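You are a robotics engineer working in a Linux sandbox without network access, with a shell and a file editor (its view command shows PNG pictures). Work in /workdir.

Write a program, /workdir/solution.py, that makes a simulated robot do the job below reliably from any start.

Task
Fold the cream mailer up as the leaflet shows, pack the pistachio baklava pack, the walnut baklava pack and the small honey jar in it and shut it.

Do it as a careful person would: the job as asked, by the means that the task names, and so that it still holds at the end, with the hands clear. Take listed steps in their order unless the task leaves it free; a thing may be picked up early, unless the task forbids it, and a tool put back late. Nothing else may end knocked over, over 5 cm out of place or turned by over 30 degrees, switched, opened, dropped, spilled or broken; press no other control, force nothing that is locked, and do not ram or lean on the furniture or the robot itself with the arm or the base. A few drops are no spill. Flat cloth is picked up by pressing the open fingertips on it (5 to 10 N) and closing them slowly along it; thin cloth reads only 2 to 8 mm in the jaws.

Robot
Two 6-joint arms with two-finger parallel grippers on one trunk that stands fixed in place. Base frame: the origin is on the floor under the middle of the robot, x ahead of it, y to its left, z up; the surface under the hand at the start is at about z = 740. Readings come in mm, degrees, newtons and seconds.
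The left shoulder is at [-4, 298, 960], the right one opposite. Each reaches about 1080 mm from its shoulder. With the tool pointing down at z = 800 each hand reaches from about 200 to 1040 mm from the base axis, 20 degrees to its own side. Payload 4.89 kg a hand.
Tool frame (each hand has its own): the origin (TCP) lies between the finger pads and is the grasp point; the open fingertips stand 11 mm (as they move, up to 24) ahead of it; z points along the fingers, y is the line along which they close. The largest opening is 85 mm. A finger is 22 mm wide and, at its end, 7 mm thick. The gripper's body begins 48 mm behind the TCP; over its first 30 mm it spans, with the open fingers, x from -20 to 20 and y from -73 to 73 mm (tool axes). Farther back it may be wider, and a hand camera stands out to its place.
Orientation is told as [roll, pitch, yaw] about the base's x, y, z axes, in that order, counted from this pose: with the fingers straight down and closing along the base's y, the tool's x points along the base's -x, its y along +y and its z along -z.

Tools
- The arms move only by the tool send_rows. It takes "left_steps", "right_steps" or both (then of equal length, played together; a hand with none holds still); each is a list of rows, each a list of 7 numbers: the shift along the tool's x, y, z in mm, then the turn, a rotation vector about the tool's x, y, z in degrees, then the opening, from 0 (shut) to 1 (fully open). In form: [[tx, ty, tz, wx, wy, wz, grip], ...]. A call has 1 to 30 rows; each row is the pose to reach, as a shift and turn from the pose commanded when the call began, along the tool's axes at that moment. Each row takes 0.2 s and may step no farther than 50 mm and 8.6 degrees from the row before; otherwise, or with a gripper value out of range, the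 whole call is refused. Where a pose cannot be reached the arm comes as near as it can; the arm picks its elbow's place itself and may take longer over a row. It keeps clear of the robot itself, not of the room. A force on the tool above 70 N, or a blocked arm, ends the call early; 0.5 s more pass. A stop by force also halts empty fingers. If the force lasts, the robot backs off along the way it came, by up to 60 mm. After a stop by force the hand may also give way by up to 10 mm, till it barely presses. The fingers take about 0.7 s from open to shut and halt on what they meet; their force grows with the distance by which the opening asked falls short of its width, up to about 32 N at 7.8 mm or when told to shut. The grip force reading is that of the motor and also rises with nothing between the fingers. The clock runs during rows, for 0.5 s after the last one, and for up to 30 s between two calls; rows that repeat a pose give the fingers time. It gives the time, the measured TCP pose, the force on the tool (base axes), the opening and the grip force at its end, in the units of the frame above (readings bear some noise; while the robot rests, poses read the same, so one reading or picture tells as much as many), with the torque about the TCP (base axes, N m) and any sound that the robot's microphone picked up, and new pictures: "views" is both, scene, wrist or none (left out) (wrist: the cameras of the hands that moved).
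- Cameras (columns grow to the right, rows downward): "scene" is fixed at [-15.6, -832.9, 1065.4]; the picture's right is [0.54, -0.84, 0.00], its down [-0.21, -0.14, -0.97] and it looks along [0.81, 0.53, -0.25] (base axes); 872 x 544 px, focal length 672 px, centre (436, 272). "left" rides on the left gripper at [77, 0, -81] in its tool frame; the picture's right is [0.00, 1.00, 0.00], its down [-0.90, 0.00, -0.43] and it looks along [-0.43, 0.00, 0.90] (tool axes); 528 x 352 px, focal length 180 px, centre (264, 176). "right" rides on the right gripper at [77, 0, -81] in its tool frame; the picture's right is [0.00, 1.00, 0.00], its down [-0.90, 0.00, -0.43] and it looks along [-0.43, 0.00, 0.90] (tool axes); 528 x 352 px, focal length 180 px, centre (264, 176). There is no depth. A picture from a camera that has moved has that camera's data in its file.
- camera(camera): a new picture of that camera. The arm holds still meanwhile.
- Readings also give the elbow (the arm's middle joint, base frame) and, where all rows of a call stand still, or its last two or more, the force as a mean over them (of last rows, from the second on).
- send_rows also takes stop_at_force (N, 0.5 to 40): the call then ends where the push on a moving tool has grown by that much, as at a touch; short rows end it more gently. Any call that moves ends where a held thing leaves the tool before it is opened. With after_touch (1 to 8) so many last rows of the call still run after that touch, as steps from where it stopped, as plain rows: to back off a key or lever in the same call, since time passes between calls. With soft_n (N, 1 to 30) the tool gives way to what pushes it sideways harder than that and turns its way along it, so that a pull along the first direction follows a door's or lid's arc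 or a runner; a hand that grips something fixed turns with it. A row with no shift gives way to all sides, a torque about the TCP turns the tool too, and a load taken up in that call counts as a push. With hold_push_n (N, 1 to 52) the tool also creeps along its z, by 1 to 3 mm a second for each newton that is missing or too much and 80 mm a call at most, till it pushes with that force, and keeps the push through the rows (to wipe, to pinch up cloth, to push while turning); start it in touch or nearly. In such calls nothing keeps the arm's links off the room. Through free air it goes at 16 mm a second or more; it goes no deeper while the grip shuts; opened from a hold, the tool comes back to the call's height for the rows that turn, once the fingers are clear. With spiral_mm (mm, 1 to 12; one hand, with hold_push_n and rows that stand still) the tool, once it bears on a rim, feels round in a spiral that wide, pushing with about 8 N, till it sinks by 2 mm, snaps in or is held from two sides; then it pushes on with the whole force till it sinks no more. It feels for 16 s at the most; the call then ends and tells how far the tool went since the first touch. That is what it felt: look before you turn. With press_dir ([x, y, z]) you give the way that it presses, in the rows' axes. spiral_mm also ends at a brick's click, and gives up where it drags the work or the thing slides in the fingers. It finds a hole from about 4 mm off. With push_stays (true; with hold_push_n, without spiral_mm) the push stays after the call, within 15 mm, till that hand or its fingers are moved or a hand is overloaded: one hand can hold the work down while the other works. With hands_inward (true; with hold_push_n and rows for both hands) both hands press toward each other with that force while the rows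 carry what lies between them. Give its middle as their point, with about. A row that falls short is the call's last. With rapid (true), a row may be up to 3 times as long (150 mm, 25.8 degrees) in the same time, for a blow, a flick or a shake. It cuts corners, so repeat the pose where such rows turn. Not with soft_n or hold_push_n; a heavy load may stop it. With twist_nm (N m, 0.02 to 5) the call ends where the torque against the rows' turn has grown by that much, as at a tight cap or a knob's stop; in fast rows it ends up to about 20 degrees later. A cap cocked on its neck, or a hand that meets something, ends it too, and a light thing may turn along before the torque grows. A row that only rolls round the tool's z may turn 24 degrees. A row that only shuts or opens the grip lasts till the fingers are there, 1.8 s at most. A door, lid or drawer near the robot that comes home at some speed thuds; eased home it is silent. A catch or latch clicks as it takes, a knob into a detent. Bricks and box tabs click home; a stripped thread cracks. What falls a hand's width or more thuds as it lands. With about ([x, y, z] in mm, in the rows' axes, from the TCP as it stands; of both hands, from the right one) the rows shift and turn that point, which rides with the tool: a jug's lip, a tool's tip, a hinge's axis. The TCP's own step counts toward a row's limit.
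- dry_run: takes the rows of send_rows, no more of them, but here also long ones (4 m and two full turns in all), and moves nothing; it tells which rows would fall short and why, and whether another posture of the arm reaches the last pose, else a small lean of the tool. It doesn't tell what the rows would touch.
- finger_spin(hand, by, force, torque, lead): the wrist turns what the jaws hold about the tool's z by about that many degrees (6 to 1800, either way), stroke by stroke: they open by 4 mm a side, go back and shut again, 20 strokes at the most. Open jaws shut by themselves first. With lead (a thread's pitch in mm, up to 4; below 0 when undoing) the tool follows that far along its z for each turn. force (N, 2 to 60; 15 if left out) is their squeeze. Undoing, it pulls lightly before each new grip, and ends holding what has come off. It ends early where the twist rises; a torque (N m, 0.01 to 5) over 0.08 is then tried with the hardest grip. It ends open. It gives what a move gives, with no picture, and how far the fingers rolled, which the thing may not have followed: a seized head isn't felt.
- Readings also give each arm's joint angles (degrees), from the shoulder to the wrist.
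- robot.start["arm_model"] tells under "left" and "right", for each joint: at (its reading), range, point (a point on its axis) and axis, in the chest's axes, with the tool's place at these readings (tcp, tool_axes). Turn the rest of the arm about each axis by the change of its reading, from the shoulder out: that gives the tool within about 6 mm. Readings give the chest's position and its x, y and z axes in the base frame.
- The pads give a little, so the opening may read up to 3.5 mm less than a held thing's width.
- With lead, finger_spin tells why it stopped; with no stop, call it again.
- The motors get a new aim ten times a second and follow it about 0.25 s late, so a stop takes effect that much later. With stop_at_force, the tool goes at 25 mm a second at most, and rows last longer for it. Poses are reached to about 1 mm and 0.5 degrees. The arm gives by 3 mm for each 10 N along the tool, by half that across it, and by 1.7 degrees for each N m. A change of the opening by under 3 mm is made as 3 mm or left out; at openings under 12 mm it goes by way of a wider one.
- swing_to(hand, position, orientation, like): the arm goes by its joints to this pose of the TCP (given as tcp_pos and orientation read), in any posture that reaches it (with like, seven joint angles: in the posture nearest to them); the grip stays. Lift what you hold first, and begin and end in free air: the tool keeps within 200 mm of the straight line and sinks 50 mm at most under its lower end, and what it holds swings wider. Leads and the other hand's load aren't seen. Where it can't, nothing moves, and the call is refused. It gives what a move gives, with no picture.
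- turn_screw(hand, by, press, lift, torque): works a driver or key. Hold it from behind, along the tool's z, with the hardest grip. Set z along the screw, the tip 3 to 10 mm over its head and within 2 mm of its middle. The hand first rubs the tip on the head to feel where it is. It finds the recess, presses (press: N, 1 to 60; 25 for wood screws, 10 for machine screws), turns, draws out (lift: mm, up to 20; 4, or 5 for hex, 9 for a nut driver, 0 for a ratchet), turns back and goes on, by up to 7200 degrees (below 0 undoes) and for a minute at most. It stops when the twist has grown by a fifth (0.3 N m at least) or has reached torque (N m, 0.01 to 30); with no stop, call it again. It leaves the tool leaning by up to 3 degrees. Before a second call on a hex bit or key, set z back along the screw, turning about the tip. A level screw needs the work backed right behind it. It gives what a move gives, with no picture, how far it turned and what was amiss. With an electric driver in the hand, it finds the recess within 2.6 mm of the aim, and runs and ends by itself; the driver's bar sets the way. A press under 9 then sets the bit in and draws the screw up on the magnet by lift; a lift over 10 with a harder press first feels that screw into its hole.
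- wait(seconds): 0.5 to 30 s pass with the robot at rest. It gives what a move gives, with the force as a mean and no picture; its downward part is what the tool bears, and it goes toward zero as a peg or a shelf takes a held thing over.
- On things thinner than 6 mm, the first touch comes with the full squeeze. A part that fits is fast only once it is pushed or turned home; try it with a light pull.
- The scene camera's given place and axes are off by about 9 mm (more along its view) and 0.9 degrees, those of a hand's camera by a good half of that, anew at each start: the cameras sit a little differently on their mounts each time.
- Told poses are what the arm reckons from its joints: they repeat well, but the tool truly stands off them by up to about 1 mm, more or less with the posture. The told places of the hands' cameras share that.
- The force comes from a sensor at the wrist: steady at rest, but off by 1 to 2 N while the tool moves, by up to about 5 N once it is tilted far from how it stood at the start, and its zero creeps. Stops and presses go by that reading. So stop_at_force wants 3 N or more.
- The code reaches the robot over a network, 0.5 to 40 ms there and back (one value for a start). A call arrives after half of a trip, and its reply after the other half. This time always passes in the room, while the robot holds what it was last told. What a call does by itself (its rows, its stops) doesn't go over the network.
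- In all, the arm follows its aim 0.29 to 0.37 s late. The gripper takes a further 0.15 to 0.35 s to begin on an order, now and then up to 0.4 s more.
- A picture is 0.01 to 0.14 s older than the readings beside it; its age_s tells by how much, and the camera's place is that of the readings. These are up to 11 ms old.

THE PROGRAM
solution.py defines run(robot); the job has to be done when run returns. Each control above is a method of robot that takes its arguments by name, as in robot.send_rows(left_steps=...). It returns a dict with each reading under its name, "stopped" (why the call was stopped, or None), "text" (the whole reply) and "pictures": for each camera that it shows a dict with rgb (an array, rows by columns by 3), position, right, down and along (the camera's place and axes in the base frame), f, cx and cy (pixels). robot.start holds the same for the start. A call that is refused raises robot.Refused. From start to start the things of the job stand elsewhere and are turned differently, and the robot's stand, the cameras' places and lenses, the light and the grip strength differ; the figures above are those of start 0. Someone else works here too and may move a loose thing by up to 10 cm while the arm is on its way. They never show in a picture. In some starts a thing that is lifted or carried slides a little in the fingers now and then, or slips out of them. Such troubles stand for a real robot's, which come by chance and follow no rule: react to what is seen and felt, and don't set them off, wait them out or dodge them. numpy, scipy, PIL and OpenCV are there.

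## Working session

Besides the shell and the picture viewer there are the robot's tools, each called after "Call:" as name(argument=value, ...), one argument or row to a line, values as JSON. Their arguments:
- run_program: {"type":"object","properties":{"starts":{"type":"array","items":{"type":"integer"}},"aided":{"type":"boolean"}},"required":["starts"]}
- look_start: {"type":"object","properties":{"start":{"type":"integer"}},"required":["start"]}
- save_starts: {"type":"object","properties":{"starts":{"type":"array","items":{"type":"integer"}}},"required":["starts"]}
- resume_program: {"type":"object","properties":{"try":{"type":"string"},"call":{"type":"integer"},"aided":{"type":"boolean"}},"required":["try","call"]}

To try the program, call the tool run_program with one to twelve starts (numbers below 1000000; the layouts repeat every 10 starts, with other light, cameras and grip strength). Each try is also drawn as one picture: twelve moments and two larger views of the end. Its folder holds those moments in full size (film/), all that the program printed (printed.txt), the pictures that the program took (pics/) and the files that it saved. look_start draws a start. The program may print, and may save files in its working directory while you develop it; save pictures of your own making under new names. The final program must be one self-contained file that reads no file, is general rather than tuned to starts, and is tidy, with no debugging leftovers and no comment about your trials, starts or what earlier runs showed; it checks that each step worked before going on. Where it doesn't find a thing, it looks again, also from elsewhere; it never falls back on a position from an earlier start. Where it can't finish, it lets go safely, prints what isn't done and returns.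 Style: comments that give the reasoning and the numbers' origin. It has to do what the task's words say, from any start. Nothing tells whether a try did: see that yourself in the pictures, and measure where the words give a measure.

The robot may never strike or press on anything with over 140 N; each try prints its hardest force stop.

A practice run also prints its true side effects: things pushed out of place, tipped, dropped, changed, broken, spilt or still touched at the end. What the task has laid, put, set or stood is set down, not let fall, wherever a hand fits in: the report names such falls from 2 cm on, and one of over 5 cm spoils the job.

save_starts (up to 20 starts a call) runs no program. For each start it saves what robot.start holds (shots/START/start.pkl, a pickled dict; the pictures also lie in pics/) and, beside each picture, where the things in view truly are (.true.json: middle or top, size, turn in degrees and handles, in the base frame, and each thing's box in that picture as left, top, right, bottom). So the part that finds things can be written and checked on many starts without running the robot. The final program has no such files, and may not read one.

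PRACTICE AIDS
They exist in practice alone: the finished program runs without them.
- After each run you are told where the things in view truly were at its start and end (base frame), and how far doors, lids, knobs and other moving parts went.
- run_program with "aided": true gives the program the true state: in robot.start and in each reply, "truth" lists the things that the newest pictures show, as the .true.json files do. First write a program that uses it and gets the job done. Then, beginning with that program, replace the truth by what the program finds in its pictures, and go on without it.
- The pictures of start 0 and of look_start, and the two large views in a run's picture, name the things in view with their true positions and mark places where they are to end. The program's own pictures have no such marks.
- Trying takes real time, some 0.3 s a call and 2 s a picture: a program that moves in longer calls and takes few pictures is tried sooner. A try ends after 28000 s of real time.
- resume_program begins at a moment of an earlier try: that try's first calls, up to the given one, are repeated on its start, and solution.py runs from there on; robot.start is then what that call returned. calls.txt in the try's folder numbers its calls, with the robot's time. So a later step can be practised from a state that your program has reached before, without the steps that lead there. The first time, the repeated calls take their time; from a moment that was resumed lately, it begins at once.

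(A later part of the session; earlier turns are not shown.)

```bash
cd /workdir && cat src/50_scene.py src/55_carry.py
```

```text
# ---------------------------------------------------------------- knowing the scene, getting about

def panel_points(corners):
    low, high = corners.min(0), corners.max(0)
    grid = np.stack(np.meshgrid(*(np.arange(a + 5, b, 10) for a, b in zip(low, high))), -1).reshape(-1, 2)
    points = np.vstack([corners, along_outline(corners, 6)[0], grid[depth_in(corners, grid) > 3]])
    return np.c_[points, np.full(len(points), CARD / 2)]


PANEL_POINTS = {name: panel_points(panel[3]) for name, panel in PANELS.items()}


def card_points(angles):
    frames = placed(angles)
    return np.vstack([points @ frames[name][0].T + frames[name][1] for name, points in PANEL_POINTS.items()])


def thing_points(name, pose):
    shape = THINGS[name][0]
    rim = along_outline(convex(shape[:, :2]), 8)[0]
    return on_table(pose, prism(np.vstack([rim, rim / 2]), shape[:, 2].max()))


def arm_room(hand, pose, obstacles):
    return min(obstacles.query(arm_points(hand, *pose), distance_upper_bound=200)[0].min(), 200) - ARM_RADIUS


class Scene:
    """What is known of the table, the mailer and the things, and how the hands get about in it."""

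    def __init__(self, robot):
        self.arms = Arms(robot)
        self.box = None         # the mailer's pose
        self.angles = {}        # its creases; none listed lie flat
        self.edge = None        # a pose on the table's edge
        self.things = {}        # name: pose, while it stands on the table
        self.surveyed = []      # views of the table before anything was moved

    def in_base(self, side, tcp, R, box=None):
        """Base-frame pose of a right-hand pose in the box frame, mirrored to `side`."""
        box = self.box if box is None else box
        tcp, R = mirrored(side, tcp, R)
        return on_table(box, tcp), turn(Z, box[2]) @ R

    def standing(self, card=None, without=None):
        """Points on the things and on the mailer (or on `card` in its stead)."""
        if card is None:
            card = [] if self.box is None else on_table(self.box, card_points(self.angles))
        return np.vstack([np.reshape(card, (-1, 3))] + [thing_points(name, pose) for name, pose in self.things.items()
                                                        if name != without])

    def clearance(self, hand, pose, gap, obstacles):
        """Room round the hand, its load and its arm at a pose; below 0 where the arm cannot reach it."""
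        points, rooms = hand_points(*pose, gap), [arm_room(hand, pose, obstacles)]
        if self.arms.load[hand] is not None:
            load = pose[0] + self.arms.load[hand] @ pose[1].T
            points, rooms = np.vstack([points, load]), rooms + [obstacles.query(load)[0].min()]
        over = points[:, 2] - TABLE
        if self.edge is not None:
            over = np.maximum(over, -relative(self.edge, points)[:, 1])
        return min(*rooms, distance_to_hand(obstacles.data, *pose, gap), over.min(), 4 * spare_reach(hand, *pose))

    def travel(self, hand, tcp, R, gap):
        """Take a hand to a pose by the shortest of some detours that keeps it clear."""
        arms, other = self.arms, OTHER[hand]
        obstacles = cKDTree(np.vstack([self.standing(), hand_points(*arms.pose(other), arms.opening[other])]))
        start, end = arms.aim[hand], (tcp, R)
        gaps = {arms.opening[hand], gap}

        def room(poses):
            return min(self.clearance(hand, pose, g, obstacles) for pose in poses for g in gaps)

        def eased(pose, up, back):
            homeward = unit((SHOULDER[hand] - pose[0]) * [1, 1, 0])
            return pose[0] + up * Z + back * homeward, pose[1]

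        wanted = min(25, room([start, end]) - 2)
        best = (-1e9, None)
        for up, back in ((0, 0), (50, 0), (30, 60), (110, 30), (60, 140), (190, 70), (150, 200), (280, 130)):
            corners = [eased(start, up, back), eased(end, up, back), end] if up else [end]
            poses = [p for a, b in zip([start] + corners, corners) for p in blend(hand, a, b, 18)]
            best = max(best, (room(poses), corners), key=lambda b: b[0])
            if best[0] >= wanted:
                break
        if best[0] < min(wanted, 2):
            raise Trouble(f'the {hand} hand finds no free way')
        way = [(*corner, gap) for corner in best[1]]
        for _ in range(2):
            arms.fly(hand, way, rest=2)
            if norm(arms.pose(hand)[0] - tcp) < 3:
                return
            way = way[-1:]
        raise Trouble(f'the {hand} hand does not get where it should')

    def look(self, hand, target, distance=330, tilt=0, spin=0):
        """A hand camera's view of a point, in the part of the picture that the fingers leave free."""
        toward = unit([-0.27, 0, 1])
        while True:
            tcp = target + 250 * Z
            for _ in range(3):
                R = with_spin(hand, tcp, leaning(target - SHOULDER[hand], tilt), spin)
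                tcp = target - R @ (CAMERA_MOUNT + distance * toward)
            if stretch(hand, tcp, R) < FULL_STRETCH - 30 or tilt > 55:
                break
            tilt += 4
        self.travel(hand, tcp, R, 85)
        return self.arms.view(hand)

    def park(self, hand):
        """Out of the other hand's way: short of the box, to the arm's own side and high up."""
        middle = on_table(self.box, np.zeros(3))
        ahead = unit((middle - SHOULDER[hand]) * [1, 1, 0])
        outward = np.cross(Z, ahead) * np.sign(SHOULDER[hand][1])
        tcp = middle - 250 * ahead + 110 * outward + 290 * Z
        self.travel(hand, tcp, with_spin(hand, tcp, leaning(ahead, 10), 0), 85)

    def near_hand(self, point):
        return min(HANDS, key=lambda hand: norm(point[:2] - SHOULDER[hand][:2]))

    # ------------------------------------------------------------ the first survey

    def spot_blank(self):
        """A rough pose of the flat blank: from the pictures at hand, else by looking about."""
        views = [self.arms.view(c, p) for c, p in self.arms.robot.start['pictures'].items()]
        spots = [np.array([x, y, TABLE]) for x in (700, 900) for y in (0, -350, 350)]
        while True:
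            pose, match = max(map(search_blank, views), key=lambda found: found[1])
            if match > 0.42:        # clutter alone matches up to 0.35
                return pose
            if not spots:
                raise Trouble('the flat mailer is not to be seen')
            spot = spots.pop(0)
            views = [self.look(self.near_hand(spot), spot, 430)]

    def see_blank(self, hand, distance=380, spin=0):
        """Look at the flat blank and note its pose; gives the view."""
        for attempt in range(4):
            view = self.look(hand, on_table(self.box, 60 * Y), distance + 25 * attempt, 0, spin - 30 * attempt)
            pose, agreed = fit_blank(view, self.box)
            if agreed < 0.6:
                pose, agreed = fit_blank(view, search_blank(view)[0])
            if agreed > 0.4:
                self.box = pose
                return view
        raise Trouble('the flat mailer is lost from sight')

    def survey(self):
        """Find the blank, true both hand cameras up on it, then find the edge and the things."""
        self.box = self.spot_blank()
        near = self.near_hand(self.box)
        seen = self.surveyed
        for hand in (OTHER[near], near):
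            self.park(OTHER[hand])
            for _ in range(3):      # views that disagree mean that the blank was moved meanwhile
                views, poses = [], []
                for distance, spin in ((340, -65), (400, 0), (340, 65)):
                    views.append(self.see_blank(hand, distance, spin))
                    poses.append(self.box)
                fix, pose, misfit = calibrate(views, poses)
                if misfit < 0.45:
                    break
            else:
                raise Trouble(f'the {hand} camera gives no steady view of the mailer')
            self.arms.fix[hand], self.box = fix, pose
            seen += views
        self.edge = find_table_edge(seen, self.box)
        if self.edge is None:
            raise Trouble("the table's edge is not to be seen")
        for name in THINGS:
            self.find(name, seen)

    def find(self, name, views=()):
        """Note a thing's pose: from the given views, else by looking along the table."""
        here = relative(self.edge, on_table(self.box, np.zeros(3)))[0]
        likely = 1 if name == JAR else -1
        spots = [on_table(self.edge, [here + side * x, y, 0])
                 for x, y in ((300, 150), (330, 330), (480, 150)) for side in (likely, -likely)]
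        if name in self.things:
            spots.insert(0, on_table(self.things.pop(name), np.zeros(3)))
        while True:
            fits = [f for f in (find_thing(view, name, self.edge) for view in views) if f]
            if fits:
                self.things[name] = max(fits, key=lambda f: f[1])[0]
                return self.things[name]
            if not spots:
                raise Trouble(f'the {name} is not to be seen')
            spot = spots.pop(0)
            hand = self.near_hand(spot)
            self.park(OTHER[hand])
            views = [self.look(hand, spot, 330, 15)]


# ---------------------------------------------------------------- carrying things

TILTS = (0, 10, 20, 28, 35)     # leaning adds reach; beyond 35 degrees the hand meets the front wall
STAND_OFF = 100                 # from here a thing shows whole between the open fingers


def best_way(there, back):
    """(margin, hand, hand pose at one place, at the other) for the hand and tilt that suit both best."""
    return max(((min(there[key][0], back[key][0]) - 0.3 * key[1], key[0], there[key][1], back[key][1])
                for key in there if key in back), key=first)


class Carrier(Scene):
    """Picking things up and setting them down."""

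    def margin(self, hand, pose, obstacles):
        """How well a gripping pose suits the arm, in mm; the fingers' own room counts fivefold."""
        tcp, R = pose
        margin = min(spare_reach(hand, tcp, R), spare_reach(hand, tcp + 90 * Z, R), 160 - abs(spin_of(hand, tcp, R)), 70)
        if margin > 0 and obstacles is not None:
            margin = min(margin, arm_room(hand, pose, obstacles), 5 * distance_to_hand(obstacles.data, *pose, 64))
        return margin - 0.02 * abs(spin_of(hand, tcp, R))

    def ways(self, name, poses, tilts, level=0.0, obstacles=None):
        """(hand, tilt): (margin, hand pose), for the best of some poses."""
        return {(hand, tilt): max(((self.margin(hand, grip, obstacles), grip)
                                   for grip in (holding(name, pose, tilt, level) for pose in poses)), key=first)
                for hand in HANDS for tilt in tilts}

    def ways_on_table(self, name, pose, card=None):
        yaws = range(0, 360, 30) if name == JAR else (90, 270)      # a pack fits the jaws only across
        return self.ways(name, [pose + [0, 0, yaw] for yaw in yaws], TILTS, 0, cKDTree(self.standing(card, name)))

    def ways_in_box(self, name, box, side):
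        """Packs go in lengthwise from front to back, leaning away from the lid; the jar is held across."""
        x, yaws, tilts = (JAR_X, (90, 270), TILTS[:2]) if name == JAR else (PACK_PLACES[name][0], (0,), TILTS)
        spot = on_table(box, [side * x, 0, 0])[:2]
        return self.ways(name, [np.r_[spot, box[2] + yaw] for yaw in yaws], tilts, CARD)

    def bare(self, points):
        """Whether the survey's pictures show nothing but table at these points."""
        for view in sorted(self.surveyed, key=lambda view: norm(view.eye - points.mean(0))):
            if view.shows(view.project(points), 2).all():
                return looks_like_table(view, points, self.edge)
        return False

    def draw_aside(self, name, goal):
        """Slide a thing that cannot be gripped to where it can, with the fingertips on its top."""
        pose, height = self.things[name], THINGS[name][0][:, 2].max()
        obstacles = cKDTree(self.standing(without=name))
        shifts = [np.r_[turn(Z, a)[:2, 0] * d, 0] for d in (40, 75, 110, 150, 200) for a in range(0, 360, 30)]

        def free(shift):
            swept = np.vstack([thing_points(name, pose + u * shift) for u in (0.4, 0.7, 1)])
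            return obstacles.query(swept)[0].min() > 10 and relative(self.edge, swept)[:, 1].min() > 10

        margin, shift = max(((min(best_way(self.ways_on_table(name, pose + shift), goal)[0], 35) - 0.03 * norm(shift), shift)
                             for shift in shifts if free(shift)), key=first, default=(-1, None))
        top, options = on_table(pose, height * Z), []
        for hand in HANDS:
            for lean, spin in product((10, 25, 40, 55), (0, 90, -90)):
                R = with_spin(hand, top, leaning(top - SHOULDER[hand], lean), spin)
                tcp = fingertip_on(top, -Z, R)
                if margin > 0:
                    room = min(self.clearance(hand, (tcp + by, R), 0, obstacles) for by in (0 * Z, 40 * Z, shift))
                    options.append((min(room, 20) - 0.05 * lean, hand, tcp, R))
        room, hand, tcp, R = max(options, key=first, default=(-1, None, None, None))
        if room < 0:
            raise Trouble(f'the {name} is out of reach')
        print('  draw', name, hand, shift, margin, room)
        self.park(OTHER[hand])
        self.travel(hand, tcp + 35 * Z, R, 0)
        self.arms.move(hand, [(tcp + 2 * Z, R)], 15)
        self.arms.press(hand, 5)
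        self.arms.move(hand, [(self.arms.aim[hand][0] + shift, R)], 8, 2, hold_push_n=5, press_dir=(R.T @ -Z).tolist())
        self.arms.shift(hand, 40 * Z)
        self.things[name] = pose + shift
        self.find(name)

    def holds(self, hand, name):
        return -6 < self.arms.gap(hand) - WIDTH[name] < 4

    def pick_up(self, name, goal):
        """Grip a thing and lift it; gives the hand, and its pose for setting the thing down."""
        arms = self.arms
        for _ in range(6):
            margin, hand, (tcp, R), place = best_way(self.ways_on_table(name, self.things[name]), goal)
            print('  pick', name, hand, margin, R[:, 2])
            if margin < -4:
                self.draw_aside(name, goal)
                continue
            self.park(OTHER[hand])
            self.travel(hand, tcp - STAND_OFF * R[:, 2], R, 85)
            before, seen = self.things[name], find_thing(arms.view(hand), name, self.edge)
            if seen is None:
                self.find(name)
                continue
            self.things[name] = pose = seen[0]
            change = np.r_[pose[:2] - before[:2], 0 if name == JAR else wrap(pose[2] - before[2], 180)]
            print('  seen', seen, change)
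            if norm(change) > 10:       # moved meanwhile: the grip has to be chosen anew
                continue
            tcp = on_table(before * [1, 1, 0] + change, relative(before * [1, 1, 0], tcp))
            R = turn(Z, change[2]) @ R
            if arms.move(hand, [(tcp - 45 * R[:, 2], R, 64)], 25)['stopped'] is None \
                    and arms.move(hand, [(tcp, R)], 5, stop_at_force=8)['stopped'] is None:
                arms.move(hand, [(tcp, R, WIDTH[name] - 6)], rest=3)
                print('  gap', arms.gap(hand), arms.readings[hand + '_finger_force'])
                if self.holds(hand, name):
                    arms.load[hand] = (thing_points(name, pose) - tcp) @ R
                    arms.move(hand, [(tcp + 8 * Z, R), (tcp + 45 * Z, R)], 12, rest=2)
                    if self.holds(hand, name):
                        del self.things[name]
                        return hand, place
            self.let_go(hand, 64)
            self.find(name)
        raise Trouble(f'the {name} cannot be picked up')

    def let_go(self, hand, gap):
        self.arms.load[hand] = None
        self.arms.move(hand, [(*self.arms.aim[hand], gap)], rest=2)
        self.arms.shift(hand, 75 * Z)

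    def set_down(self, hand, name, tcp, R, over):
        """Carry a thing to `over` mm above its place and lower it till it stands; False if it slipped out."""
        arms = self.arms
        self.travel(hand, tcp + over * Z, R, arms.opening[hand])
        if self.holds(hand, name):
            arms.move(hand, [(tcp + 22 * Z, R)], 12)
        if self.holds(hand, name):
            arms.move(hand, [(tcp - 3 * Z, R)], 4, stop_at_force=4)
            print('  down', arms.pose(hand)[0] - tcp, arms.force(hand))
        held = self.holds(hand, name)
        self.let_go(hand, WIDTH[name] + 7)
        return held
```

```bash
cd /workdir && cat src/60_job.py dev/hooks.py
```

```text
# ---------------------------------------------------------------- the job

class Job(Carrier):
    """The leaflet's steps, the packing and the shutting."""

    side = 1    # the side from which the back wall is raised; the other hand faces the front

    def work(self, side, poses, gap=0, stride=12.0, **options):
        """Lead a hand through right-hand poses in the box frame, mirrored to its `side`."""
        return self.arms.move(HAND_OF[side], [(*self.in_base(side, *p[:2]), p[2] if len(p) > 2 else gap)
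                                              for p in poses], stride, **options)

    def approach(self, side, pose, offset, gap=0):
        """Travel to a stand-off `offset` (box frame) from a pose."""
        self.travel(HAND_OF[side], *self.in_base(side, pose[0] + offset, pose[1]), gap)

    def leave(self, side, offset):
        self.arms.shift(HAND_OF[side], turn(Z, self.box[2]) @ (np.array(offset) * [side, 1, 1]))

    def edge_y(self, x=0.0):
        """Where the table's edge passes under the box frame's line at x."""
        a, b = relative(self.box, on_table(self.edge, [[0, 0, 0], [100, 0, 0]]))
        return a[1] + (x - a[0]) * (b[1] - a[1]) / (b[0] - a[0])

    # ------------------------------------------------------------ to the table's edge

    def choose_place(self, places, poses, start, angles):
        """The (place, side) that leaves the arms most reach and the things most room.

        `places` are (pose, cost), `poses` gives the hands' poses there for a side. Also gives the
        points low over the table that the card and the hands will sweep.
        """
        things = cKDTree(np.vstack([thing_points(*item) for item in self.things.items()])[:, :2])
        card, options = card_points(angles), []
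        card = card[card[:, 2] < 50][::3]
        for (place, cost), side in product(places, poses):
            grips = [(HAND_OF[s], self.in_base(s, *pose[:2], place)) for s, pose in poses[side]]
            spare = min(spare_reach(hand, *pose) for hand, pose in grips)
            if spare > -20:
                hands = np.vstack([hand_points(*pose, 0) for _, pose in grips])
                swept = np.vstack([hands[hands[:, 2] < TABLE + 50]] + [on_table(p, card) for p in glide(start, place, 8)[1:]])[:, :2]
                room = min(things.query(swept, distance_upper_bound=40)[0].min(), 40)
                options.append((min(spare, 30) + 0.15 * min(spare, 70) + 0.6 * min(room, 25) - cost, place, side, swept, spare, room))
        if not options:
            raise Trouble('the arms reach no place to work at')
        print('place', max(options, key=first)[1:3], max(options, key=first)[4:])
        return max(options, key=first)[1:4]

    def choose_places(self):
        """Where to fold (at the table's edge) and where to pack and shut (wholly on the table)."""
        def by_edge(x, y, yaw=0):
            return np.r_[on_table(self.edge, [x, y, 0])[:2], self.edge[2] + yaw]

        here = relative(self.edge, on_table(self.box, np.zeros(3)))[0]
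        places = [(by_edge(here + x, -EDGE_Y), 0.01 * abs(x)) for x in range(-200, 201, 10)]
        self.folding_place, self.side, swept = self.choose_place(places, {s: folding_poses(s) for s in HAND_OF}, self.box, {})
        here = relative(self.edge, on_table(self.folding_place, np.zeros(3)))[0]
        places = [(by_edge(here + x, 20 + abs(turn(Z, yaw)[1]) @ [OUTER_X, WALL_Y, 0], yaw), 0.03 * abs(x) + 0.1 * abs(yaw))
                  for x in range(-60, 61, 20) for yaw in range(-50, 51, 5)]
        self.packing_place, _, more = self.choose_place(places, {self.side: packing_poses(self.side)}, self.folding_place, UPRIGHT)
        self.swept = cKDTree(np.vstack([swept, more]))

    def readiness(self, name, pose):
        """The least margin for leaving a thing at a pose until it is packed."""
        box = self.packing_place
        room = self.swept.query(thing_points(name, pose)[:, :2])[0].min()
        if room < 12:
            return -1
        return best_way(self.ways_on_table(name, pose, on_table(box, card_points(UPRIGHT))),
                        self.ways_in_box(name, box, self.side))[0]

    def ready_place(self, name):
        """A free spot beside the work, well within the reach of a hand that can also bring the thing there."""
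        spots = [on_table(self.folding_place, [x, y, 0]) for x in range(-460, 461, 20) for y in range(20, 281, 20)]
        others = cKDTree(self.standing(without=name)[:, :2])
        radius = np.linalg.norm(THINGS[name][0][:, :2], axis=1).max()
        spots = [p for p in spots if self.swept.query(p[:2])[0] > radius + 25 and others.query(p[:2])[0] > radius + 35
                 and relative(self.edge, p)[1] > radius + 20]

        def merit(spot):        # hands reach best between 450 and 750 mm from their shoulders
            off = min(abs(norm((spot - SHOULDER[hand])[:2]) - 600) for hand in HANDS)
            return -max(off, 150) - 0.3 * norm(spot[:2] - self.packing_place[:2])

        now = self.ways_on_table(name, self.things[name])
        hand = max(now, key=lambda key: now[key][0])[0]
        for spot in sorted(spots, key=merit, reverse=True):
            if self.bare(spot + np.vstack([np.c_[CIRCLE * r, 0 * CIRCLE[:, 0]] for r in np.arange(10, radius + 40, 12)])):
                pose = np.r_[spot[:2], np.degrees(np.arctan2(*(spot - SHOULDER[hand])[1::-1]))]
                goal = self.ways_on_table(name, pose)
                if max(way[0] for key, way in goal.items() if key[0] == hand) > 25 and self.readiness(name, pose) > 25:
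                    return pose, goal
        raise Trouble(f'there is no place to put the {name} ready')

    def put_things_ready(self):
        """While the card still lies flat, move what is in its way or would be cut off by the upright lid."""
        for name in THINGS:
            for _ in range(3):
                print('ready?', name, self.readiness(name, self.things[name]))
                if self.readiness(name, self.things[name]) > 12:
                    break
                pose, goal = self.ready_place(name)
                print('  to', pose, relative(self.folding_place, on_table(pose, 0 * Z)))
                hand, place = self.pick_up(name, goal)
                self.set_down(hand, name, *place, 45)
                self.things[name] = pose
                self.find(name, [self.arms.view(hand)])

    def slide_blank(self, target):
        """Slide and turn the flat blank under both fingertips, watching it follow."""
        arms, hand = self.arms, self.near_hand(target)
        side = 1 if hand == 'right' else -1
        self.park(OTHER[hand])
        # On the narrow side panels the table resists a turn less than the fingers' span can
        # give. Both fingertips must bear, so the hand leans only about their line.
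        R = axes_from(leaning(Y, 8), -Y)
        pose = fingertip_on(np.array([TOP_X + 3, 12, CARD + 1]), -Z, R, 85), R
        self.approach(side, pose, 30 * Z, 85)
        self.work(side, [pose], 85, 15)
        arms.press(hand, 12)
        for _ in range(7):
            change = np.r_[target[:2] - self.box[:2], wrap(target[2] - self.box[2])]
            print('  change', change)
            if norm(change[:2]) < 1.5 and abs(change[2]) < 0.6:
                break
            tcp, R = arms.aim[hand]
            grasp = relative(self.box, tcp)
            ahead = change * [1.2, 1.2, 1]      # the card slips and lags by about a quarter
            way = [(on_table(self.box + u * ahead, grasp), turn(Z, u * ahead[2]) @ R)
                   for u in np.linspace(0, 1, 5)[1:]]
            arms.move(hand, way, 8, rest=2, hold_push_n=12, press_dir=(R.T @ -Z).tolist(), push_stays=True)
            view = arms.view(hand)
            self.box, agreed = max((fit_blank(view, self.box + share * ahead) for share in (0.6, 0.75, 0.9)),
                                   key=lambda fit: fit[1])
            print('  agreed', agreed)
            if agreed < 0.1:
                break
        arms.shift(hand, 40 * Z)
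        self.see_blank(hand)

    def bring_to_edge(self):
        """Flat card gives a finger no hold, so its front is slid out over the table's edge."""
        target = self.folding_place
        for _ in range(4):
            self.slide_blank(target)
            print('slid', self.box - target, self.edge_y(-135), self.edge_y(135))
            if max(abs(self.edge_y(x) - EDGE_Y) for x in (-135, 135)) < 4:
                return
        raise Trouble("the mailer is not at the table's edge")

    # ------------------------------------------------------------ steps 2 to 5: the walls

    def hold(self, side, pose, newtons=25):
        """Pin the floor down with shut fingers: a crease takes ten times the mailer's weight."""
        self.approach(side, pose, -120 * pose[1][:, 2])
        self.work(side, [(pose[0] - 25 * pose[1][:, 2], pose[1]), (pose[0] + Z, pose[1])], stride=20)
        self.arms.press(HAND_OF[side], newtons)

    def release(self, side):
        """Take the load off straight up, so as not to drag the card, then back out."""
        hand = HAND_OF[side]
        tcp, R = self.arms.aim[hand]
        self.arms.fly(hand, [(tcp + k * Z, R) for k in (3, 6, 10)] + [(tcp + 20 * Z - 110 * R[:, 2], R)], 30)

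    def overbend(self, side, keys, name, start, peak=163):
        """Push a wall over and let it come back; hand and wall give by some 13 degrees."""
        self.work(side, [pushing(keys, name, a) for a in np.linspace(start, peak, 24)])
        self.arms.wait(10)      # a crease held this long comes back 8 degrees less
        self.note('  peak')
        self.work(side, [pushing(keys, name, a) for a in np.linspace(peak - 6, 68, 12)])

    def raise_back_wall(self):
        side, arms = self.side, self.arms
        edge, under = self.edge_y(), pushing(BACK_KEYS, 'back', 42)
        self.approach(side, under, [110, 10, 40])
        self.approach(-side, see_saw(edge, 0), [0, -10, 25], 85)
        self.work(-side, [see_saw(edge, tilt) for tilt in range(0, 38, 4)], 85, 6, rest=1)
        self.note('tipped')
        self.work(side, [(under[0] + [70, 10, 5], under[1]), under], rest=1)
        self.note('under')
        self.work(-side, [see_saw(edge, tilt) for tilt in range(30, -7, -4)], 85, 6)
        self.note('laid')
        arms.press(HAND_OF[-side], 28)
        self.note('held')
        self.overbend(side, BACK_KEYS, 'back', 46)
        self.note('rest')
        self.leave(side, [90, 30, 60])
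        self.release(-side)
        self.angles.update({'back': 84, 'lid': -6, ('wing', side): 10, ('back ear', 1): -12, ('back ear', -1): -12})

    def raise_front_wall(self):
        side = self.side
        self.hold(side, FRONT_HOLD, 30)
        self.see_box(-side)
        under = pushing(FRONT_KEYS, 'front', -20)
        self.approach(-side, under, [0, -35, -5])
        self.work(-side, [under])
        self.overbend(-side, FRONT_KEYS, 'front', -10)
        self.leave(-side, [0, -50, 50])
        self.angles.update({'front': 84, ('front ear', 1): -12, ('front ear', -1): -12})
        self.see_box(-side)
        self.release(side)

    def fold_ear(self, side, name):
        """Sweep an ear round with a fingertip; from 165 degrees it comes back to about 92."""
        entry = round_ear(name, EAR_KEYS[name][0][0])
        self.approach(side, entry, -55 * entry[1][:, 2])
        self.work(side, [round_ear(name, a) for a in np.linspace(EAR_KEYS[name][0][0], 148, 19)])
        self.arms.wait(2)
        tcp, R = round_ear(name, 58)
        self.work(side, [round_ear(name, a) for a in np.linspace(138, 58, 7)] + [(tcp - 100 * R[:, 2], R)], stride=20)
        self.angles[name, side] = 90

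    def right_wall(self, name):
        """A crease stays wherever it is left within some 15 degrees, so a push sets a wall upright."""
        way = [pushing(WALL_KEYS[name], name, a) for a in (58, 70, 80, 88, 95)]
        away = [90, 30, 60] if name == 'back' else [0, -15, 50]
        self.approach(self.side, way[0], away)
        self.work(self.side, way, rest=2)
        self.note('  nudge')
        self.work(self.side, way[-2::-1])
        self.leave(self.side, away)
        self.note('  after')

    def roll_side(self, side):
        self.approach(side, SIDE_LIFT[0], [-10, -35, 10], 85)
        self.work(side, SIDE_LIFT + SIDE_OVER + SIDE_DOWN, stride=8)
        self.work(side, SIDE_PINCH, stride=3, rest=4)
        self.note('pinched %.1f' % self.arms.gap(HAND_OF[side]))
        tcp, R, gap = jaws(75, 30, 8, 13, 20)
        self.work(side, [(tcp, R)], gap, rest=2)
        self.work(side, [(tcp - 85 * R[:, 2], R, gap), (STRIP_PRESS[0] + 10 * Z, STRIP_PRESS[1]), STRIP_PRESS], stride=20)
        print(self.arms.press(HAND_OF[side], 24, 11).get('heard'))
        self.note('pressed')
        self.leave(side, [0, 0, 40])
        self.angles.update({(name, side): 90 for name in ('outer', 'top', 'inner', 'front ear', 'back ear')})

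    def fold_ears(self, side):
        self.hold(-side, FLOOR_HOLD, 32)
        self.see_box(side)
        for name in EAR_KEYS:
            self.fold_ear(side, name)
            self.see_box(side)

    # ------------------------------------------------------------ packing

    def move_box(self):
        """Draw the box by a side wall from the table's edge to where it is packed."""
        hand = HAND_OF[self.side]
        self.park(OTHER[hand])
        self.approach(self.side, WALL_GRIP, 60 * Z, WALL_GRIP[2])
        self.work(self.side, [WALL_GRIP, (*WALL_GRIP[:2], 4)], stride=15, rest=4)
        way = [self.in_base(self.side, *WALL_GRIP[:2], box) for box in glide(self.box, self.packing_place, 10)]
        self.arms.move(hand, way, 8, rest=2)
        self.box = self.packing_place
        self.let_go(hand, WALL_GRIP[2])

    def nudge(self, start, end):
        side = self.side
        entry = nudging(start + 7)
        self.approach(side, entry, 65 * Z, entry[2])
        self.work(side, [entry], stride=12)
        self.work(side, [nudging(end)], stride=5, rest=2)
        self.note('nudged')
        self.work(side, [nudging(end + 4)])
        self.leave(side, 70 * Z)

    def pack(self, name):
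        hand, place = self.pick_up(name, self.ways_in_box(name, self.box, self.side))
        self.set_down(hand, name, *place, 80)
        self.note('set')
        if name != JAR:
            self.park(HAND_OF[-self.side])
            self.nudge(*PACK_PLACES[name])

    # ------------------------------------------------------------ steps 6 and 7: wings, tuck and lid

    def fold_wings(self):
        """Both wings at once, so that their pushes cancel, and on with the lid till the walls keep them in."""
        path = [round_wing(*row) for row in finely(WING_PATH, 6)]
        for side in HAND_OF:
            self.approach(side, path[0], [55, 5, 25])
            self.work(side, path[:1])

        def both(poses):
            self.arms.play({hand: [(*self.in_base(side, *pose), 0) for pose in poses] for side, hand in HAND_OF.items()})

        for k in range(1, len(path), 5):
            both(path[k:k + 5] + path[k:k + 5][-1:])
            self.note('wing %s' % finely(WING_PATH, 6)[min(k + 4, len(path) - 1)])
        tcp, R = path[-1]
        both([(tcp + x * (X + Z / 3), R) for x in (3, 6, 10, 20, 40, 60)])
        self.note('let go')
        self.angles.update({'lid': 45, ('wing', 1): 88, ('wing', -1): 88})

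    def tuck_in(self):
        side = self.side
        self.approach(side, BACK_STOP, [10, 25, 25])
        self.work(side, [BACK_STOP], rest=1)
        self.note('backstop')
        rows = finely(TUCK_PATH, 6)
        path = [on_tuck(*row) for row in rows]
        self.approach(-side, path[0], 10 * Z)
        for k in range(0, len(path), 4):
            self.work(-side, path[k:k + 4], rest=1)
            self.note('tuck %s' % rows[min(k + 3, len(path) - 1)])
        tcp, R = path[-1]
        self.work(-side, [(tcp - y * Y, R) for y in (5, 10, 15, 25)] + [(tcp - 25 * Y + 50 * Z, R)])
        self.note('off')
        self.leave(side, [20, 30, 60])

    def press_lid(self):
        side = -self.side
        self.work(side, [on_lid(55)], stride=20)
        self.work(side, [on_lid(a) for a in np.linspace(58, 90, 12)], rest=1)
        self.note('down')
        print(self.arms.press(HAND_OF[side], 10, 10).get('heard'))
        self.note('pressed')
        self.leave(side, 60 * Z)
        self.note('free')


def glide(start, end, count):
    """Poses on the table along a straight slide."""
    return start + np.outer(np.linspace(0, 1, count), np.r_[end[:2] - start[:2], wrap(end[2] - start[2])])


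def folding_poses(side):
    """(hand's side, pose) for the most stretched and lowest poses at the table's edge."""
    tcp, R = pushing(BACK_KEYS, 'back', 42)
    poses = [(side, (tcp + [x, x / 7, 0], R)) for x in (0, 35, 70)] + [(side, pushing(BACK_KEYS, 'back', 60))]
    tcp, R = round_ear('back ear', 58)
    return poses + [(s, pose) for s in (1, -1)
                    for pose in (FLOOR_HOLD, SIDE_LIFT[0], round_ear('back ear', -50), (tcp - 100 * R[:, 2], R))]


def packing_poses(side):
    """The same for packing and shutting."""
    poses = [(side, pose) for pose in (WALL_GRIP, nudging(-52), BACK_STOP)]
    poses += [(-side, pose) for pose in (SIDE_STOP, on_tuck(*TUCK_PATH[0]), on_tuck(*TUCK_PATH[2]), on_lid(60))]
    return poses + [(s, round_wing(*WING_PATH[k])) for s in (1, -1) for k in (0, 4)]


# ======== dev hooks
import pickle
np.set_printoptions(precision=1, suppress=True, linewidth=200)
TRUTH = {}; SEEN = set(); KEEP = []
_take = Arms.take
def take(self, reply):
    if reply.get('truth'):
        SEEN.clear()
        for t in reply['truth']: TRUTH[t['name']] = t; SEEN.add(t['name'])
    extra = [l for l in reply.get('text', '').split('\n') if l and not l.startswith(('left', 'right', 't:', 'chest', 'stops so', 'age', 'pict', 'taken'))]
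    if extra and 'push' not in ' '.join(extra)[:60]: print('   !', ' / '.join(extra)[:230])
    return _take(self, reply)
Arms.take = take
def key_of(n):
    w = n[13:].split(); s = {'left': -1, 'right': 1}.get(w[0])
    if s: return {'front ear': 'front ear', 'back ear': 'back ear', 'outer wall': 'outer', 'wall top': 'top', 'inner wall': 'inner', 'lid wing': 'wing'}[' '.join(w[1:])], s
    return w[0]
def short(k): return k if isinstance(k, str) else ''.join(w[0] for w in k[0].split()) + 'LR'[k[1] > 0]
def true_angles(seen=True): return {key_of(n): t['now'] for n, t in TRUTH.items() if 'now' in t and (n in SEEN or not seen)}
def true_box():
    m = TRUTH['cream mailer']; return np.array([*m['centre'][:2], m['yaw']], float)
LAST = {}
def changed():
    c = {k: a for k, a in true_angles().items() if abs(a - LAST.get(k, 0)) > 0.9}; LAST.update(c)
    return ' '.join('%s=%.0f' % (short(k), a) for k, a in c.items())
def note(self, tag, cam='scene'):
    F = {h: (self.arms.force(h) @ turn(Z, self.box[2])).round(1).tolist() for h in HANDS}
    if cam: self.arms.view(cam)
    if not TRUTH: return print(tag, F)
    d = true_box() - self.box; d[2] = wrap(d[2]); d[:2] = d[:2] @ turn(Z, self.box[2])[:2, :2]
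    print(tag, 'L', *F['left'], 'R', *F['right'], '|', d.round() + 0 if 'cream mailer' in SEEN else '?', TRUTH['cream mailer'].get('tilt') or '', changed())
Job.note = note
def state(job): return repr({'box': job.box.round(2).tolist(), 'angles': job.angles, 'edge': job.edge.round(2).tolist(), 'side': job.side, 'things': {n: p.round(1).tolist() for n, p in job.things.items()}, 'fix': {h: f.round(2).tolist() for h, f in job.arms.fix.items()}, 'places': [p.round(2).tolist() for p in (getattr(job, 'folding_place', job.box), getattr(job, 'packing_place', job.box))], 'opening': {h: float(g) for h, g in job.arms.opening.items()}})
def mark(job, tag):
    job.arms.take(job.arms.robot.wait(seconds=.5)); open('marks.txt', 'a').write('%s|%.1f|%s\n' % (tag, job.arms.readings['t'], state(job)))
def restore(job, S):
    job.box = np.array(S['box']); job.angles = S['angles']; job.edge = np.array(S['edge']); job.side = S['side']
    job.things = {n: np.array(p) for n, p in S['things'].items()}; job.arms.fix = {h: np.array(f) for h, f in S['fix'].items()}; job.arms.opening = S['opening']
    if 'places' in S: job.folding_place, job.packing_place = map(np.array, S['places'])
def run(robot):
    job = Job(robot)
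    if RESUME: restore(job, RESUME)
    for step in STEPS:
        try: exec(step, globals(), {'j': job})
        except Trouble as e: print('TROUBLE', step, e); break
        mark(job, step)
    if KEEP: pickle.dump(KEEP, open('keep.pkl', 'wb'))
```

```bash
cd /workdir && cat src/30_vision.py src/35_items.py; cat dev/load.py dev/t13.py dev/sheet.py; ls runs | tail -5; ls runs/035_start8 runs/035_start8/film
```

```text
# ---------------------------------------------------------------- pictures

class View:
    """A picture, with its camera moved by `fix` (3 shifts, 3 turns, in the camera's axes).

    `hands` holds each hand's (TCP, axes, opening), so that what they hide is known.
    """

    def __init__(self, camera, picture, hands, fix=np.zeros(6)):
        self.picture = dict(picture)
        if camera in hands:     # tied to the TCP reading, so that eye and hand share their error
            self.picture['position'] = hands[camera][0] + hands[camera][1] @ CAMERA_MOUNT
        self.rgb = np.asarray(picture['rgb'], np.float32)
        self.light = cv2.GaussianBlur(self.rgb[..., 0], (0, 0), 0.6)   # cream is brightest in red
        self.focus = picture['f']
        self.centre = np.array([picture['cx'], picture['cy']]) - 0.5
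        self.correct(fix)
        hidden = np.zeros(self.light.shape, np.uint8)
        for hand, (tcp, R, gap) in hands.items():
            for middle, axes, half in gripper_parts(gap):
                corners = tcp + (middle + (BOX_CORNERS * half) @ axes.T) @ R.T
                if ((corners - self.eye) @ self.axes[2]).min() > 5:
                    pixels = self.project(corners).clip(-9999, 9999).astype(np.int32)
                    cv2.fillConvexPoly(hidden, cv2.convexHull(pixels), 1)
        hidden[[0, -1]] = hidden[:, [0, -1]] = 1
        self.room = cv2.distanceTransform(1 - hidden, cv2.DIST_L2, 3)

    def correct(self, fix):
        told = np.array([self.picture[k] for k in ('right', 'down', 'along')], float)
        self.eye = np.asarray(self.picture['position'], float) + fix[:3] @ told
        self.axes = cv2.Rodrigues(np.radians(fix[3:]))[0].T @ told

    def project(self, points):
        q = (points - self.eye) @ self.axes.T
        return q[..., :2] / np.maximum(q[..., 2:], 1.0) * self.focus + self.centre

    def ground(self, pixels, height):
        """Where the rays through pixels meet the level `height` over the table."""
        flat = (np.asarray(pixels, float) - self.centre) / self.focus
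        rays = flat @ self.axes[:2] + self.axes[2]
        return self.eye + rays * (TABLE + height - self.eye[2]) / np.minimum(rays[..., 2:], -1e-3)

    def shows(self, pixels, margin=7):
        """Which pixels lie `margin` inside the picture and as far from any hand."""
        rows, columns = self.room.shape
        at = np.round(np.clip(pixels, 0, [columns - 1, rows - 1])).astype(int)
        return self.room[at[..., 1], at[..., 0]] > margin

    def sample(self, image, pixels):
        at = np.clip(pixels, -9, 9999).astype(np.float32)
        return cv2.remap(image, at, None, cv2.INTER_LINEAR, borderMode=cv2.BORDER_REPLICATE)

    def edges(self, points, normals, reach):
        """For rim points, the steepest drop of light within `reach` pixels along the normal.

        Gives the pixels of the drops, the picture's normals there and which were found.
        """
        pixels = self.project(points)
        tangent = self.project(points + np.cross(Z, normals)) - pixels
        across = tangent[:, ::-1] * [1, -1] / (np.linalg.norm(tangent, axis=1, keepdims=True) + 1e-9)
        across *= np.sign(((self.project(points + normals) - pixels) * across).sum(1))[:, None]
        steps = np.arange(-reach - 1, reach + 1.01, 0.25)
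        light = self.sample(self.light, pixels[:, None] + across[:, None] * steps[:, None])
        drop = light[:, :-6] - light[:, 6:]
        best = drop.argmax(1)
        each = np.arange(len(best))
        found = (best > 0) & (best < drop.shape[1] - 1) & self.shows(pixels)
        found &= drop[each, best] > 0.08 * light[each, best] + 3
        best = best.clip(1, drop.shape[1] - 2)
        a, b, c = (drop[each, best + k] for k in (-1, 0, 1))
        offset = steps[best + 3] + 0.125 * (a - c) / np.minimum(a - 2 * b + c, -1e-6)
        return pixels + across * offset.clip(-reach, reach)[:, None], across, found


def robust_step(misfit, x, scale, prior):
    """One Gauss-Newton step on misfit(x) in pixels; misfits beyond `scale` count less and less."""
    def stacked(v):
        return np.concatenate([misfit(v), prior(v)])

    now = stacked(x)
    slope = np.array([(stacked(x + e * 1e-3) - now) / 1e-3 for e in np.eye(len(x))]).T
    weight = np.ones(len(now))
    n = len(now) - len(prior(x))
    weight[:n] = 1 / np.sqrt(1 + (now[:n] / scale) ** 2)
    return x - np.linalg.lstsq(slope * weight[:, None], now * weight, rcond=None)[0]


CELL = 6.0      # mm a cell in the maps from above


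def slope_map(view):
    """Grid over the work area, and at each cell the direction in which the light rises."""
    grid = np.stack(np.meshgrid(np.arange(250, 1350, CELL), np.arange(-900, 900, CELL)), -1)
    pixels = view.project(np.dstack([grid, np.full(grid.shape[:2], TABLE)]))
    light = cv2.GaussianBlur(np.log(view.sample(view.light, pixels) + 20), (0, 0), 1.0)
    slope = np.dstack(np.gradient(light)[::-1])
    seen = cv2.erode(view.shows(pixels).astype(np.uint8), np.ones((5, 5), np.uint8))
    # Capped, so that a faint edge in dim light counts as much as a glaring one.
    return grid, slope / np.hypot(np.linalg.norm(slope, axis=2), 0.04)[..., None] * seen[..., None]


def search_blank(view):
    """Pose at which the flat blank's rim best meets dark-to-light steps, and that match (0..1)."""
    grid, slope = slope_map(view)
    slope = cv2.GaussianBlur(slope.astype(np.float32), (0, 0), 1.0)
    half = int(300 / CELL)
    best = (-1, None)
    for yaw in range(-180, 180, 3):
        R = turn(Z, yaw)
        cells = np.round((RIM @ R.T)[:, :2] / CELL).astype(int) + half
        stamp = np.zeros((2 * half + 1, 2 * half + 1, 2), np.float32)
        np.add.at(stamp, (cells[:, 1], cells[:, 0]), -(RIM_NORMALS @ R.T)[:, :2] / len(RIM))
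        match = sum(cv2.filter2D(slope[..., k], -1, stamp[..., k], borderType=cv2.BORDER_CONSTANT)
                    for k in (0, 1))
        cell = np.unravel_index(match.argmax(), match.shape)
        best = max(best, (match[cell], (*grid[cell], yaw)), key=lambda b: b[0])
    return np.array(best[1]), best[0]


def rim_edges(view, pose, reach):
    return view.edges(on_table(pose, RIM), RIM_NORMALS @ turn(Z, pose[2]).T, reach)


def rim_misfit(view, pose, edges):
    pixels, across, found = edges
    return ((view.project(on_table(pose, RIM[found])) - pixels[found]) * across[found]).sum(1)


def fit_blank(view, pose):
    """Pose of the flat blank refined on its rim, and the share of the rim that agrees."""
    for reach in (10, 8, 6, 4, 3, 2, 2):
        edges, start = rim_edges(view, pose, reach), pose
        for _ in range(2):
            pose = robust_step(lambda p: rim_misfit(view, p, edges), pose, reach / 3,
                               lambda p: (p - start) / 30)
    return pose, (abs(rim_misfit(view, pose, edges)) < 1.5).sum() / len(RIM)


def calibrate(views, poses):
    """A hand camera's fix and the blank's pose, from several views of the blank lying still.

    `poses` are the views' own fits. Also gives the worst view's median misfit in pixels.
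    """
    told_error = np.array([5, 5, 5, 0.5, 0.5, 0.5])      # as stated for the hand cameras
    x = np.r_[poses[0], np.zeros(6)]

    def misfits(v):
        for view in views:
            view.correct(v[3:])
        return [rim_misfit(view, v[:3], e) for view, e in zip(views, edges)]

    for reach in (5, 4, 3, 2, 2, 1.5):
        edges = [rim_edges(view, pose, reach) for view, pose in zip(views, poses)]
        for _ in range(3):
            x = robust_step(lambda v: np.concatenate(misfits(v)), x, reach / 4,
                            lambda v: v[3:] / told_error)
        worst = max(np.median(abs(m)) if len(m) > 60 else 9 for m in misfits(x))
        poses = [x[:3]] * len(views)
    return x[3:], x[:3], worst


def find_table_edge(views, blank):
    """The table's edge nearest the robot, as a pose on it whose y points onto the table."""
    maps = [slope_map(view) for view in views]
    points = maps[0][0].reshape(-1, 2) - blank[:2]
    slope = sum(m[1] for m in maps).reshape(-1, 2)
    near = np.linalg.norm(points, axis=1) < 500
    points, slope = points[near], slope[near]
    facing = np.degrees(np.arctan2(blank[1], blank[0])) - 90
    best = (-1, None)
    for yaw in facing + np.arange(-75, 75, 1.0):
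        inward = turn(Z, yaw)[:2, 1]
        votes, bins = np.histogram(points @ inward, np.arange(-420, 0, CELL), weights=slope @ inward)
        spot = blank[:2] + inward * (bins[votes.argmax()] + CELL / 2)
        best = max(best, (votes.max(), (*spot, yaw)), key=lambda b: b[0])
    edge = np.array(best[1])
    line = np.outer(np.arange(-450, 450, 5.0), X)
    for reach in (8, 5, 3, 2, 2):
        hits = []
        for view in views:
            points = on_table(edge, line)
            pixels, _, found = view.edges(points, np.tile(-turn(Z, edge[2])[:, 1], (len(line), 1)), reach)
            found &= np.all([depth_in(p[3], relative(blank, points)) < -12 for p in PANELS.values()], axis=0)
            if found.any():
                hits.append(relative(edge, view.ground(pixels[found], 0))[:, :2])
        if sum(map(len, hits)) < 60:
            return None
        hits = np.vstack(hits)
        fit = least_squares(lambda k: k[0] + k[1] * hits[:, 0] - hits[:, 1], [0, 0], loss='cauchy').x
        edge = np.r_[on_table(edge, fit[0] * Y)[:2], edge[2] + np.degrees(np.arctan(fit[1]))]
    return edge


# ---------------------------------------------------------------- the things to pack

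def prism(outline, height):
    return np.array([(x, y, z) for x, y in outline for z in (0, height)], float)


CIRCLE = np.array([(np.cos(a), np.sin(a)) for a in np.radians(np.arange(0, 360, 15))])
PACK_SHAPE = prism([(44, 22), (-44, 22), (-44, -22), (44, -22)], 28)
JAR_SHAPE = prism(21 * CIRCLE, 33)
PISTACHIO, WALNUT, JAR = 'pistachio baklava pack', 'walnut baklava pack', 'small honey jar'
# name: (shape, hue, hue tolerance, least saturation): green, red and amber
THINGS = {PISTACHIO: (PACK_SHAPE, 110, 40, 0.25), WALNUT: (PACK_SHAPE, 0, 17, 0.38),
          JAR: (JAR_SHAPE, 42, 22, 0.42)}


def colour_mask(view, name, least):
    """Pixels of a thing's colour, once the grey of the table has taken out the colour cast."""
    rgb = cv2.GaussianBlur(view.rgb, (0, 0), 0.6)
    top = rgb.max(2)
    pale = (rgb.min(2) > 0.72 * top) & (top > 50) & (top < 235)
    if pale.any():
        grey = np.median(rgb[pale], axis=0)
        rgb = rgb * (grey.mean() / grey)
    hue, saturation, value = cv2.split(cv2.cvtColor(rgb, cv2.COLOR_RGB2HSV))
    return (abs(wrap(hue - THINGS[name][1])) < THINGS[name][2]) & (saturation > least) & (saturation * value > 8)


def climb(score, x, strides):
    """Pattern search: the best x near the given one, and its score."""
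    best = score(x)
    moves = np.vstack([np.eye(len(x)), -np.eye(len(x))])
    for stride in strides:
        for _ in range(12):
            higher, trial = max(((score(x + stride * m), x + stride * m) for m in moves), key=first)
            if higher <= best:
                break
            best, x = higher, trial
    return x, best


def fit_thing(view, name, blob, level):
    """Pose at which a thing standing at `level` best matches a blob of its colour, and the match."""
    zoom = 4                                # drawn finer than the pixels, for a smooth overlap
    corner = blob.min(0) - 40
    size = (blob.max(0) - corner + 41)[::-1]
    middle = view.ground(blob.mean(0), level + 15)[:2]

    def drawn(pixels):
        fine = np.round((pixels - corner + 0.5) * zoom - 0.5).clip(-9999, 9999).astype(np.int32)
        return cv2.fillConvexPoly(np.zeros(size * zoom, np.uint8), cv2.convexHull(fine), 1)

    def outline(pose, shape):
        return drawn(view.project(on_table(pose, shape + level * Z)))

    if name != JAR:
        seen = drawn(np.vstack([blob + 0.25, blob - 0.25]))     # the hull covers the lettering too

        def overlap(pose):
            model = outline(pose, PACK_SHAPE)
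            return np.count_nonzero(model & seen) / np.count_nonzero(model | seen)

        return climb(overlap, max((np.r_[middle, yaw] for yaw in range(0, 180, 15)), key=overlap), (6, 3, 1.5, 0.7, 0.3))

    # The jar's label is white: the jar is what is amber or brighter than the table round it.
    around = view.project(on_table([*middle, 0], np.c_[42 * CIRCLE, np.full(len(CIRCLE), level + 15)]))
    table = np.median(view.sample(view.light, around[None]))
    window = np.stack(np.meshgrid(*(np.arange(n * zoom) for n in size[::-1])), -1) / zoom + corner - 0.375
    seen = view.sample((colour_mask(view, JAR, 0.2) | (view.light > 1.22 * table)).astype(np.float32), window)

    def contrast(spot):
        jar, wider = (outline([*spot, 0], shape) for shape in (JAR_SHAPE, prism(27 * CIRCLE, 39) - 3 * Z))
        return cv2.mean(seen, jar)[0] - cv2.mean(seen, wider & (1 - jar))[0]

    spot, match = climb(contrast, middle, (6, 3, 1.5, 0.7))
    return np.r_[spot, 0], match


def find_thing(view, name, edge, level=0.0):
    """Best (pose, match) of a thing standing on the table in this view, or None."""
    rows, columns = np.indices(view.light.shape)
    pixels = np.dstack([columns, rows])
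    # The floor is brown like the honey, so what lies before the table's edge is left out.
    mask = colour_mask(view, name, THINGS[name][3]) & (relative(edge, view.ground(pixels, level))[..., 1] > 3)
    count, labels = cv2.connectedComponents(cv2.dilate(mask.astype(np.uint8), np.ones((2, 2), np.uint8)))
    fits = []
    for label in np.flatnonzero(np.bincount(labels[mask], minlength=count) > 9):
        blob = pixels[mask & (labels == label)]
        spot = view.ground(blob.mean(0), level)
        span = np.ptp(view.project(spot + THINGS[name][0]), axis=0).max()
        if norm(spot - view.eye) < 900 and 0.3 < np.ptp(blob, axis=0).max() / span < 1.7 and view.shows(blob, 1).all():
            fits.append(fit_thing(view, name, blob, level))
    return max((fit for fit in fits if fit[1] > (0.6 if name == JAR else 0.78)), key=lambda fit: fit[1], default=None)


def looks_like_table(view, points, edge):
    """Whether the picture has the table's own tint and about its brightness at all these points."""
    rgb = np.log(cv2.GaussianBlur(view.rgb, (0, 0), 1.2) + 12)
    middle = relative(edge, points.mean(0))[0]
    around = view.project(on_table(edge, [(middle + x, y, 0) for x in range(-200, 201, 20) for y in range(20, 300, 20)]))
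    table = np.median(view.sample(rgb, around[view.shows(around, 1)][None])[0], axis=0)
    change = view.sample(rgb, view.project(points)[None])[0] - table
    return np.ptp(change, axis=1).max() < 0.2 and -0.7 < change.mean(1).min() and change.mean(1).max() < 0.45
import glob,pickle,json,sys,time
exec(''.join(open(f).read() for f in sorted(glob.glob('/workdir/src/*.py'))))
np.set_printoptions(precision=1,suppress=True,linewidth=170)
def shot(s):
    th={}
    for f in glob.glob(f'/workdir/shots/{s}/pics/*.true.json'):
        for t in json.load(open(f))['things']: th[t['name']]=t
    return pickle.load(open(f'/workdir/shots/{s}/start.pkl','rb')),th
def tp(t): return np.array([*t['centre'][:2],t['yaw']])
def dp(a,b): d=np.array(a,float)-b; d[2]=wrap(d[2]); return d
def hands_of(st): return {h:(np.array(st[h+'_tcp_pos']),Rotation.from_euler('xyz',st[h+'_orientation'],degrees=True).as_matrix()@TOOL_DOWN,st[h+'_finger_gap']) for h in HANDS}
from PIL import Image
def run_state(run): return eval(open(f'/workdir/runs/{run}/marks.txt').readlines()[-1].split('|')[2])
def run_view(f,fix=None,gap=85):
    d=json.load(open(f.replace('.png','.json'))); cam=f.split('_')[-1][:-4]
    d=d.get('camera',d) if not 'position' in d else d
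    pic={k:np.array(d[k],float) for k in ('position','right','down','along')}; pic.update({k:d[k] for k in ('f','cx','cy')}); pic['rgb']=np.array(Image.open(f).convert('RGB'))
    hands={}
    if cam!='scene':
        a=np.radians(25.6); x=-np.cos(a)*pic['down']-np.sin(a)*pic['along']; R=axes_from(-np.sin(a)*pic['down']+np.cos(a)*pic['along'],x); hands[cam]=(pic['position']-R@CAMERA_MOUNT,R,gap)
    return View(cam,pic,hands,np.zeros(6) if fix is None else np.array(fix[cam]))
exec(open('/workdir/dev/opt.py').read())
def show(tag,ang,pose,gap=0,contact=(),extra=None,other=None):
    P,names=cloud(ang)
    if extra is not None: P=np.vstack([P,extra]); names=names+['thing']*len(extra)
    keep=np.ones(len(P),bool)
    for c in contact: keep&=np.linalg.norm(P-c,axis=1)>30
    d=sdf(P[keep],pose[0],pose[1],gap)-1.5; N=[n for n,k in zip(names,keep) if k]
    best={}
    for i in range(len(d)):
        j=d[i].argmin(); k=(PN[i],N[j]); best[k]=min(best.get(k,99),d[i,j])
    allmin=sdf(P,pose[0],pose[1],gap).min()-1.5
    print(tag,'min %.1f |'%allmin,' '.join('%s/%s %.0f'%(a,b,v) for (a,b),v in sorted(best.items(),key=lambda t:t[1])[:3]), '' if other is None else 'other %.0f'%sdf(hand_points(*other),pose[0],pose[1],gap).min())
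def T(name,x,y,yaw=90): return thing_points(name,np.array([x,y,yaw]))-[0,0,TABLE-3]
def at(name,x,y,yaw,tilt):
    t,R=holding(name,np.array([x,y,yaw]),tilt,3); return t-TABLE*Z,R
if __name__=='__main__':
    for tilt in (0,10,20,28,35):
        show('pack1 tilt %d'%tilt,UPRIGHT,at(PISTACHIO,-18,1,0,tilt),52); show('pack2 tilt %d'%tilt,UPRIGHT,at(WALNUT,18,1,0,tilt),52,extra=T(PISTACHIO,-52,0))
    for y in (-6,-10,-14):
        for yaw in (90,70,50):
            for tilt in (0,10,20): show('jar y %d yaw %d tilt %d'%(y,yaw,tilt),UPRIGHT,at(JAR,44,y,yaw,tilt),49,extra=T(WALNUT,-7,0))
    for x in (-12,-52,25,-7): show('nudge %d'%x,UPRIGHT,nudging(x),14)
    show('grip',UPRIGHT,WALL_GRIP,26); show('side stop',UPRIGHT,SIDE_STOP,0,[SIDE_STOP[0]+24*SIDE_STOP[1][:,2]],other=(*mirrored(-1,*nudging(-52)[:2]),14))
    for w,l in WING_PATH:
        p=round_wing(w,l); show('wing %d %d'%(w,l),{**UPRIGHT,'lid':max(l,-10),('wing',1):max(w,0)},p,0,[p[0]+24*p[1][:,2]])
    W={**UPRIGHT,('wing',1):90,('wing',-1):90}
    for l,t,a in TUCK_PATH:
        p=on_tuck(l,t,a); show('tuck %d %d'%(l,t),{**W,'lid':l,'tuck':t},p,0,[p[0]+24*p[1][:,2]],other=(*mirrored(-1,*BACK_STOP),0)); print('    ',p[0])
    for l in (35,50): show('backstop',{**W,'lid':l},BACK_STOP,0,[BACK_STOP[0]+24*BACK_STOP[1][:,2]])
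    for l in (60,90): print(on_lid(l))
"""sheet.py run pattern first last step x0 y0 x1 y1 cols zoom"""
import sys,glob
from PIL import Image,ImageDraw
a=sys.argv; F=sorted(glob.glob(f'/workdir/runs/{a[1]}/pics/*{a[2]}.png'))[int(a[3]):(int(a[4]) or None):int(a[5])]
b=tuple(map(int,a[6:10])); c=int(a[10]); z=float(a[11]); w,h=int((b[2]-b[0])*z),int((b[3]-b[1])*z)
W=Image.new('RGB',(w*c,h*-(-len(F)//c)))
for i,f in enumerate(F):
    im=Image.open(f).crop(b).resize((w,h),Image.LANCZOS); ImageDraw.Draw(im).text((2,2),f.split('/')[-1][:3],fill='yellow'); W.paste(im,(i%c*w,i//c*h))
W.save('/workdir/view/a.png'); print(W.size)
031_start8
032_start8
033_start8
034_start8
035_start8
runs/035_start8:
calls.txt
film
film.png
keep.pkl
marks.txt
pics
printed.txt
solution.py

runs/035_start8/film:
00_0s.png
01_25s.png
02_66s.png
03_92s.png
04_141s.png
05_177s.png
06_256s.png
07_324s.png
08_452s.png
09_517s.png
10_526s.png
11_533s.png
```

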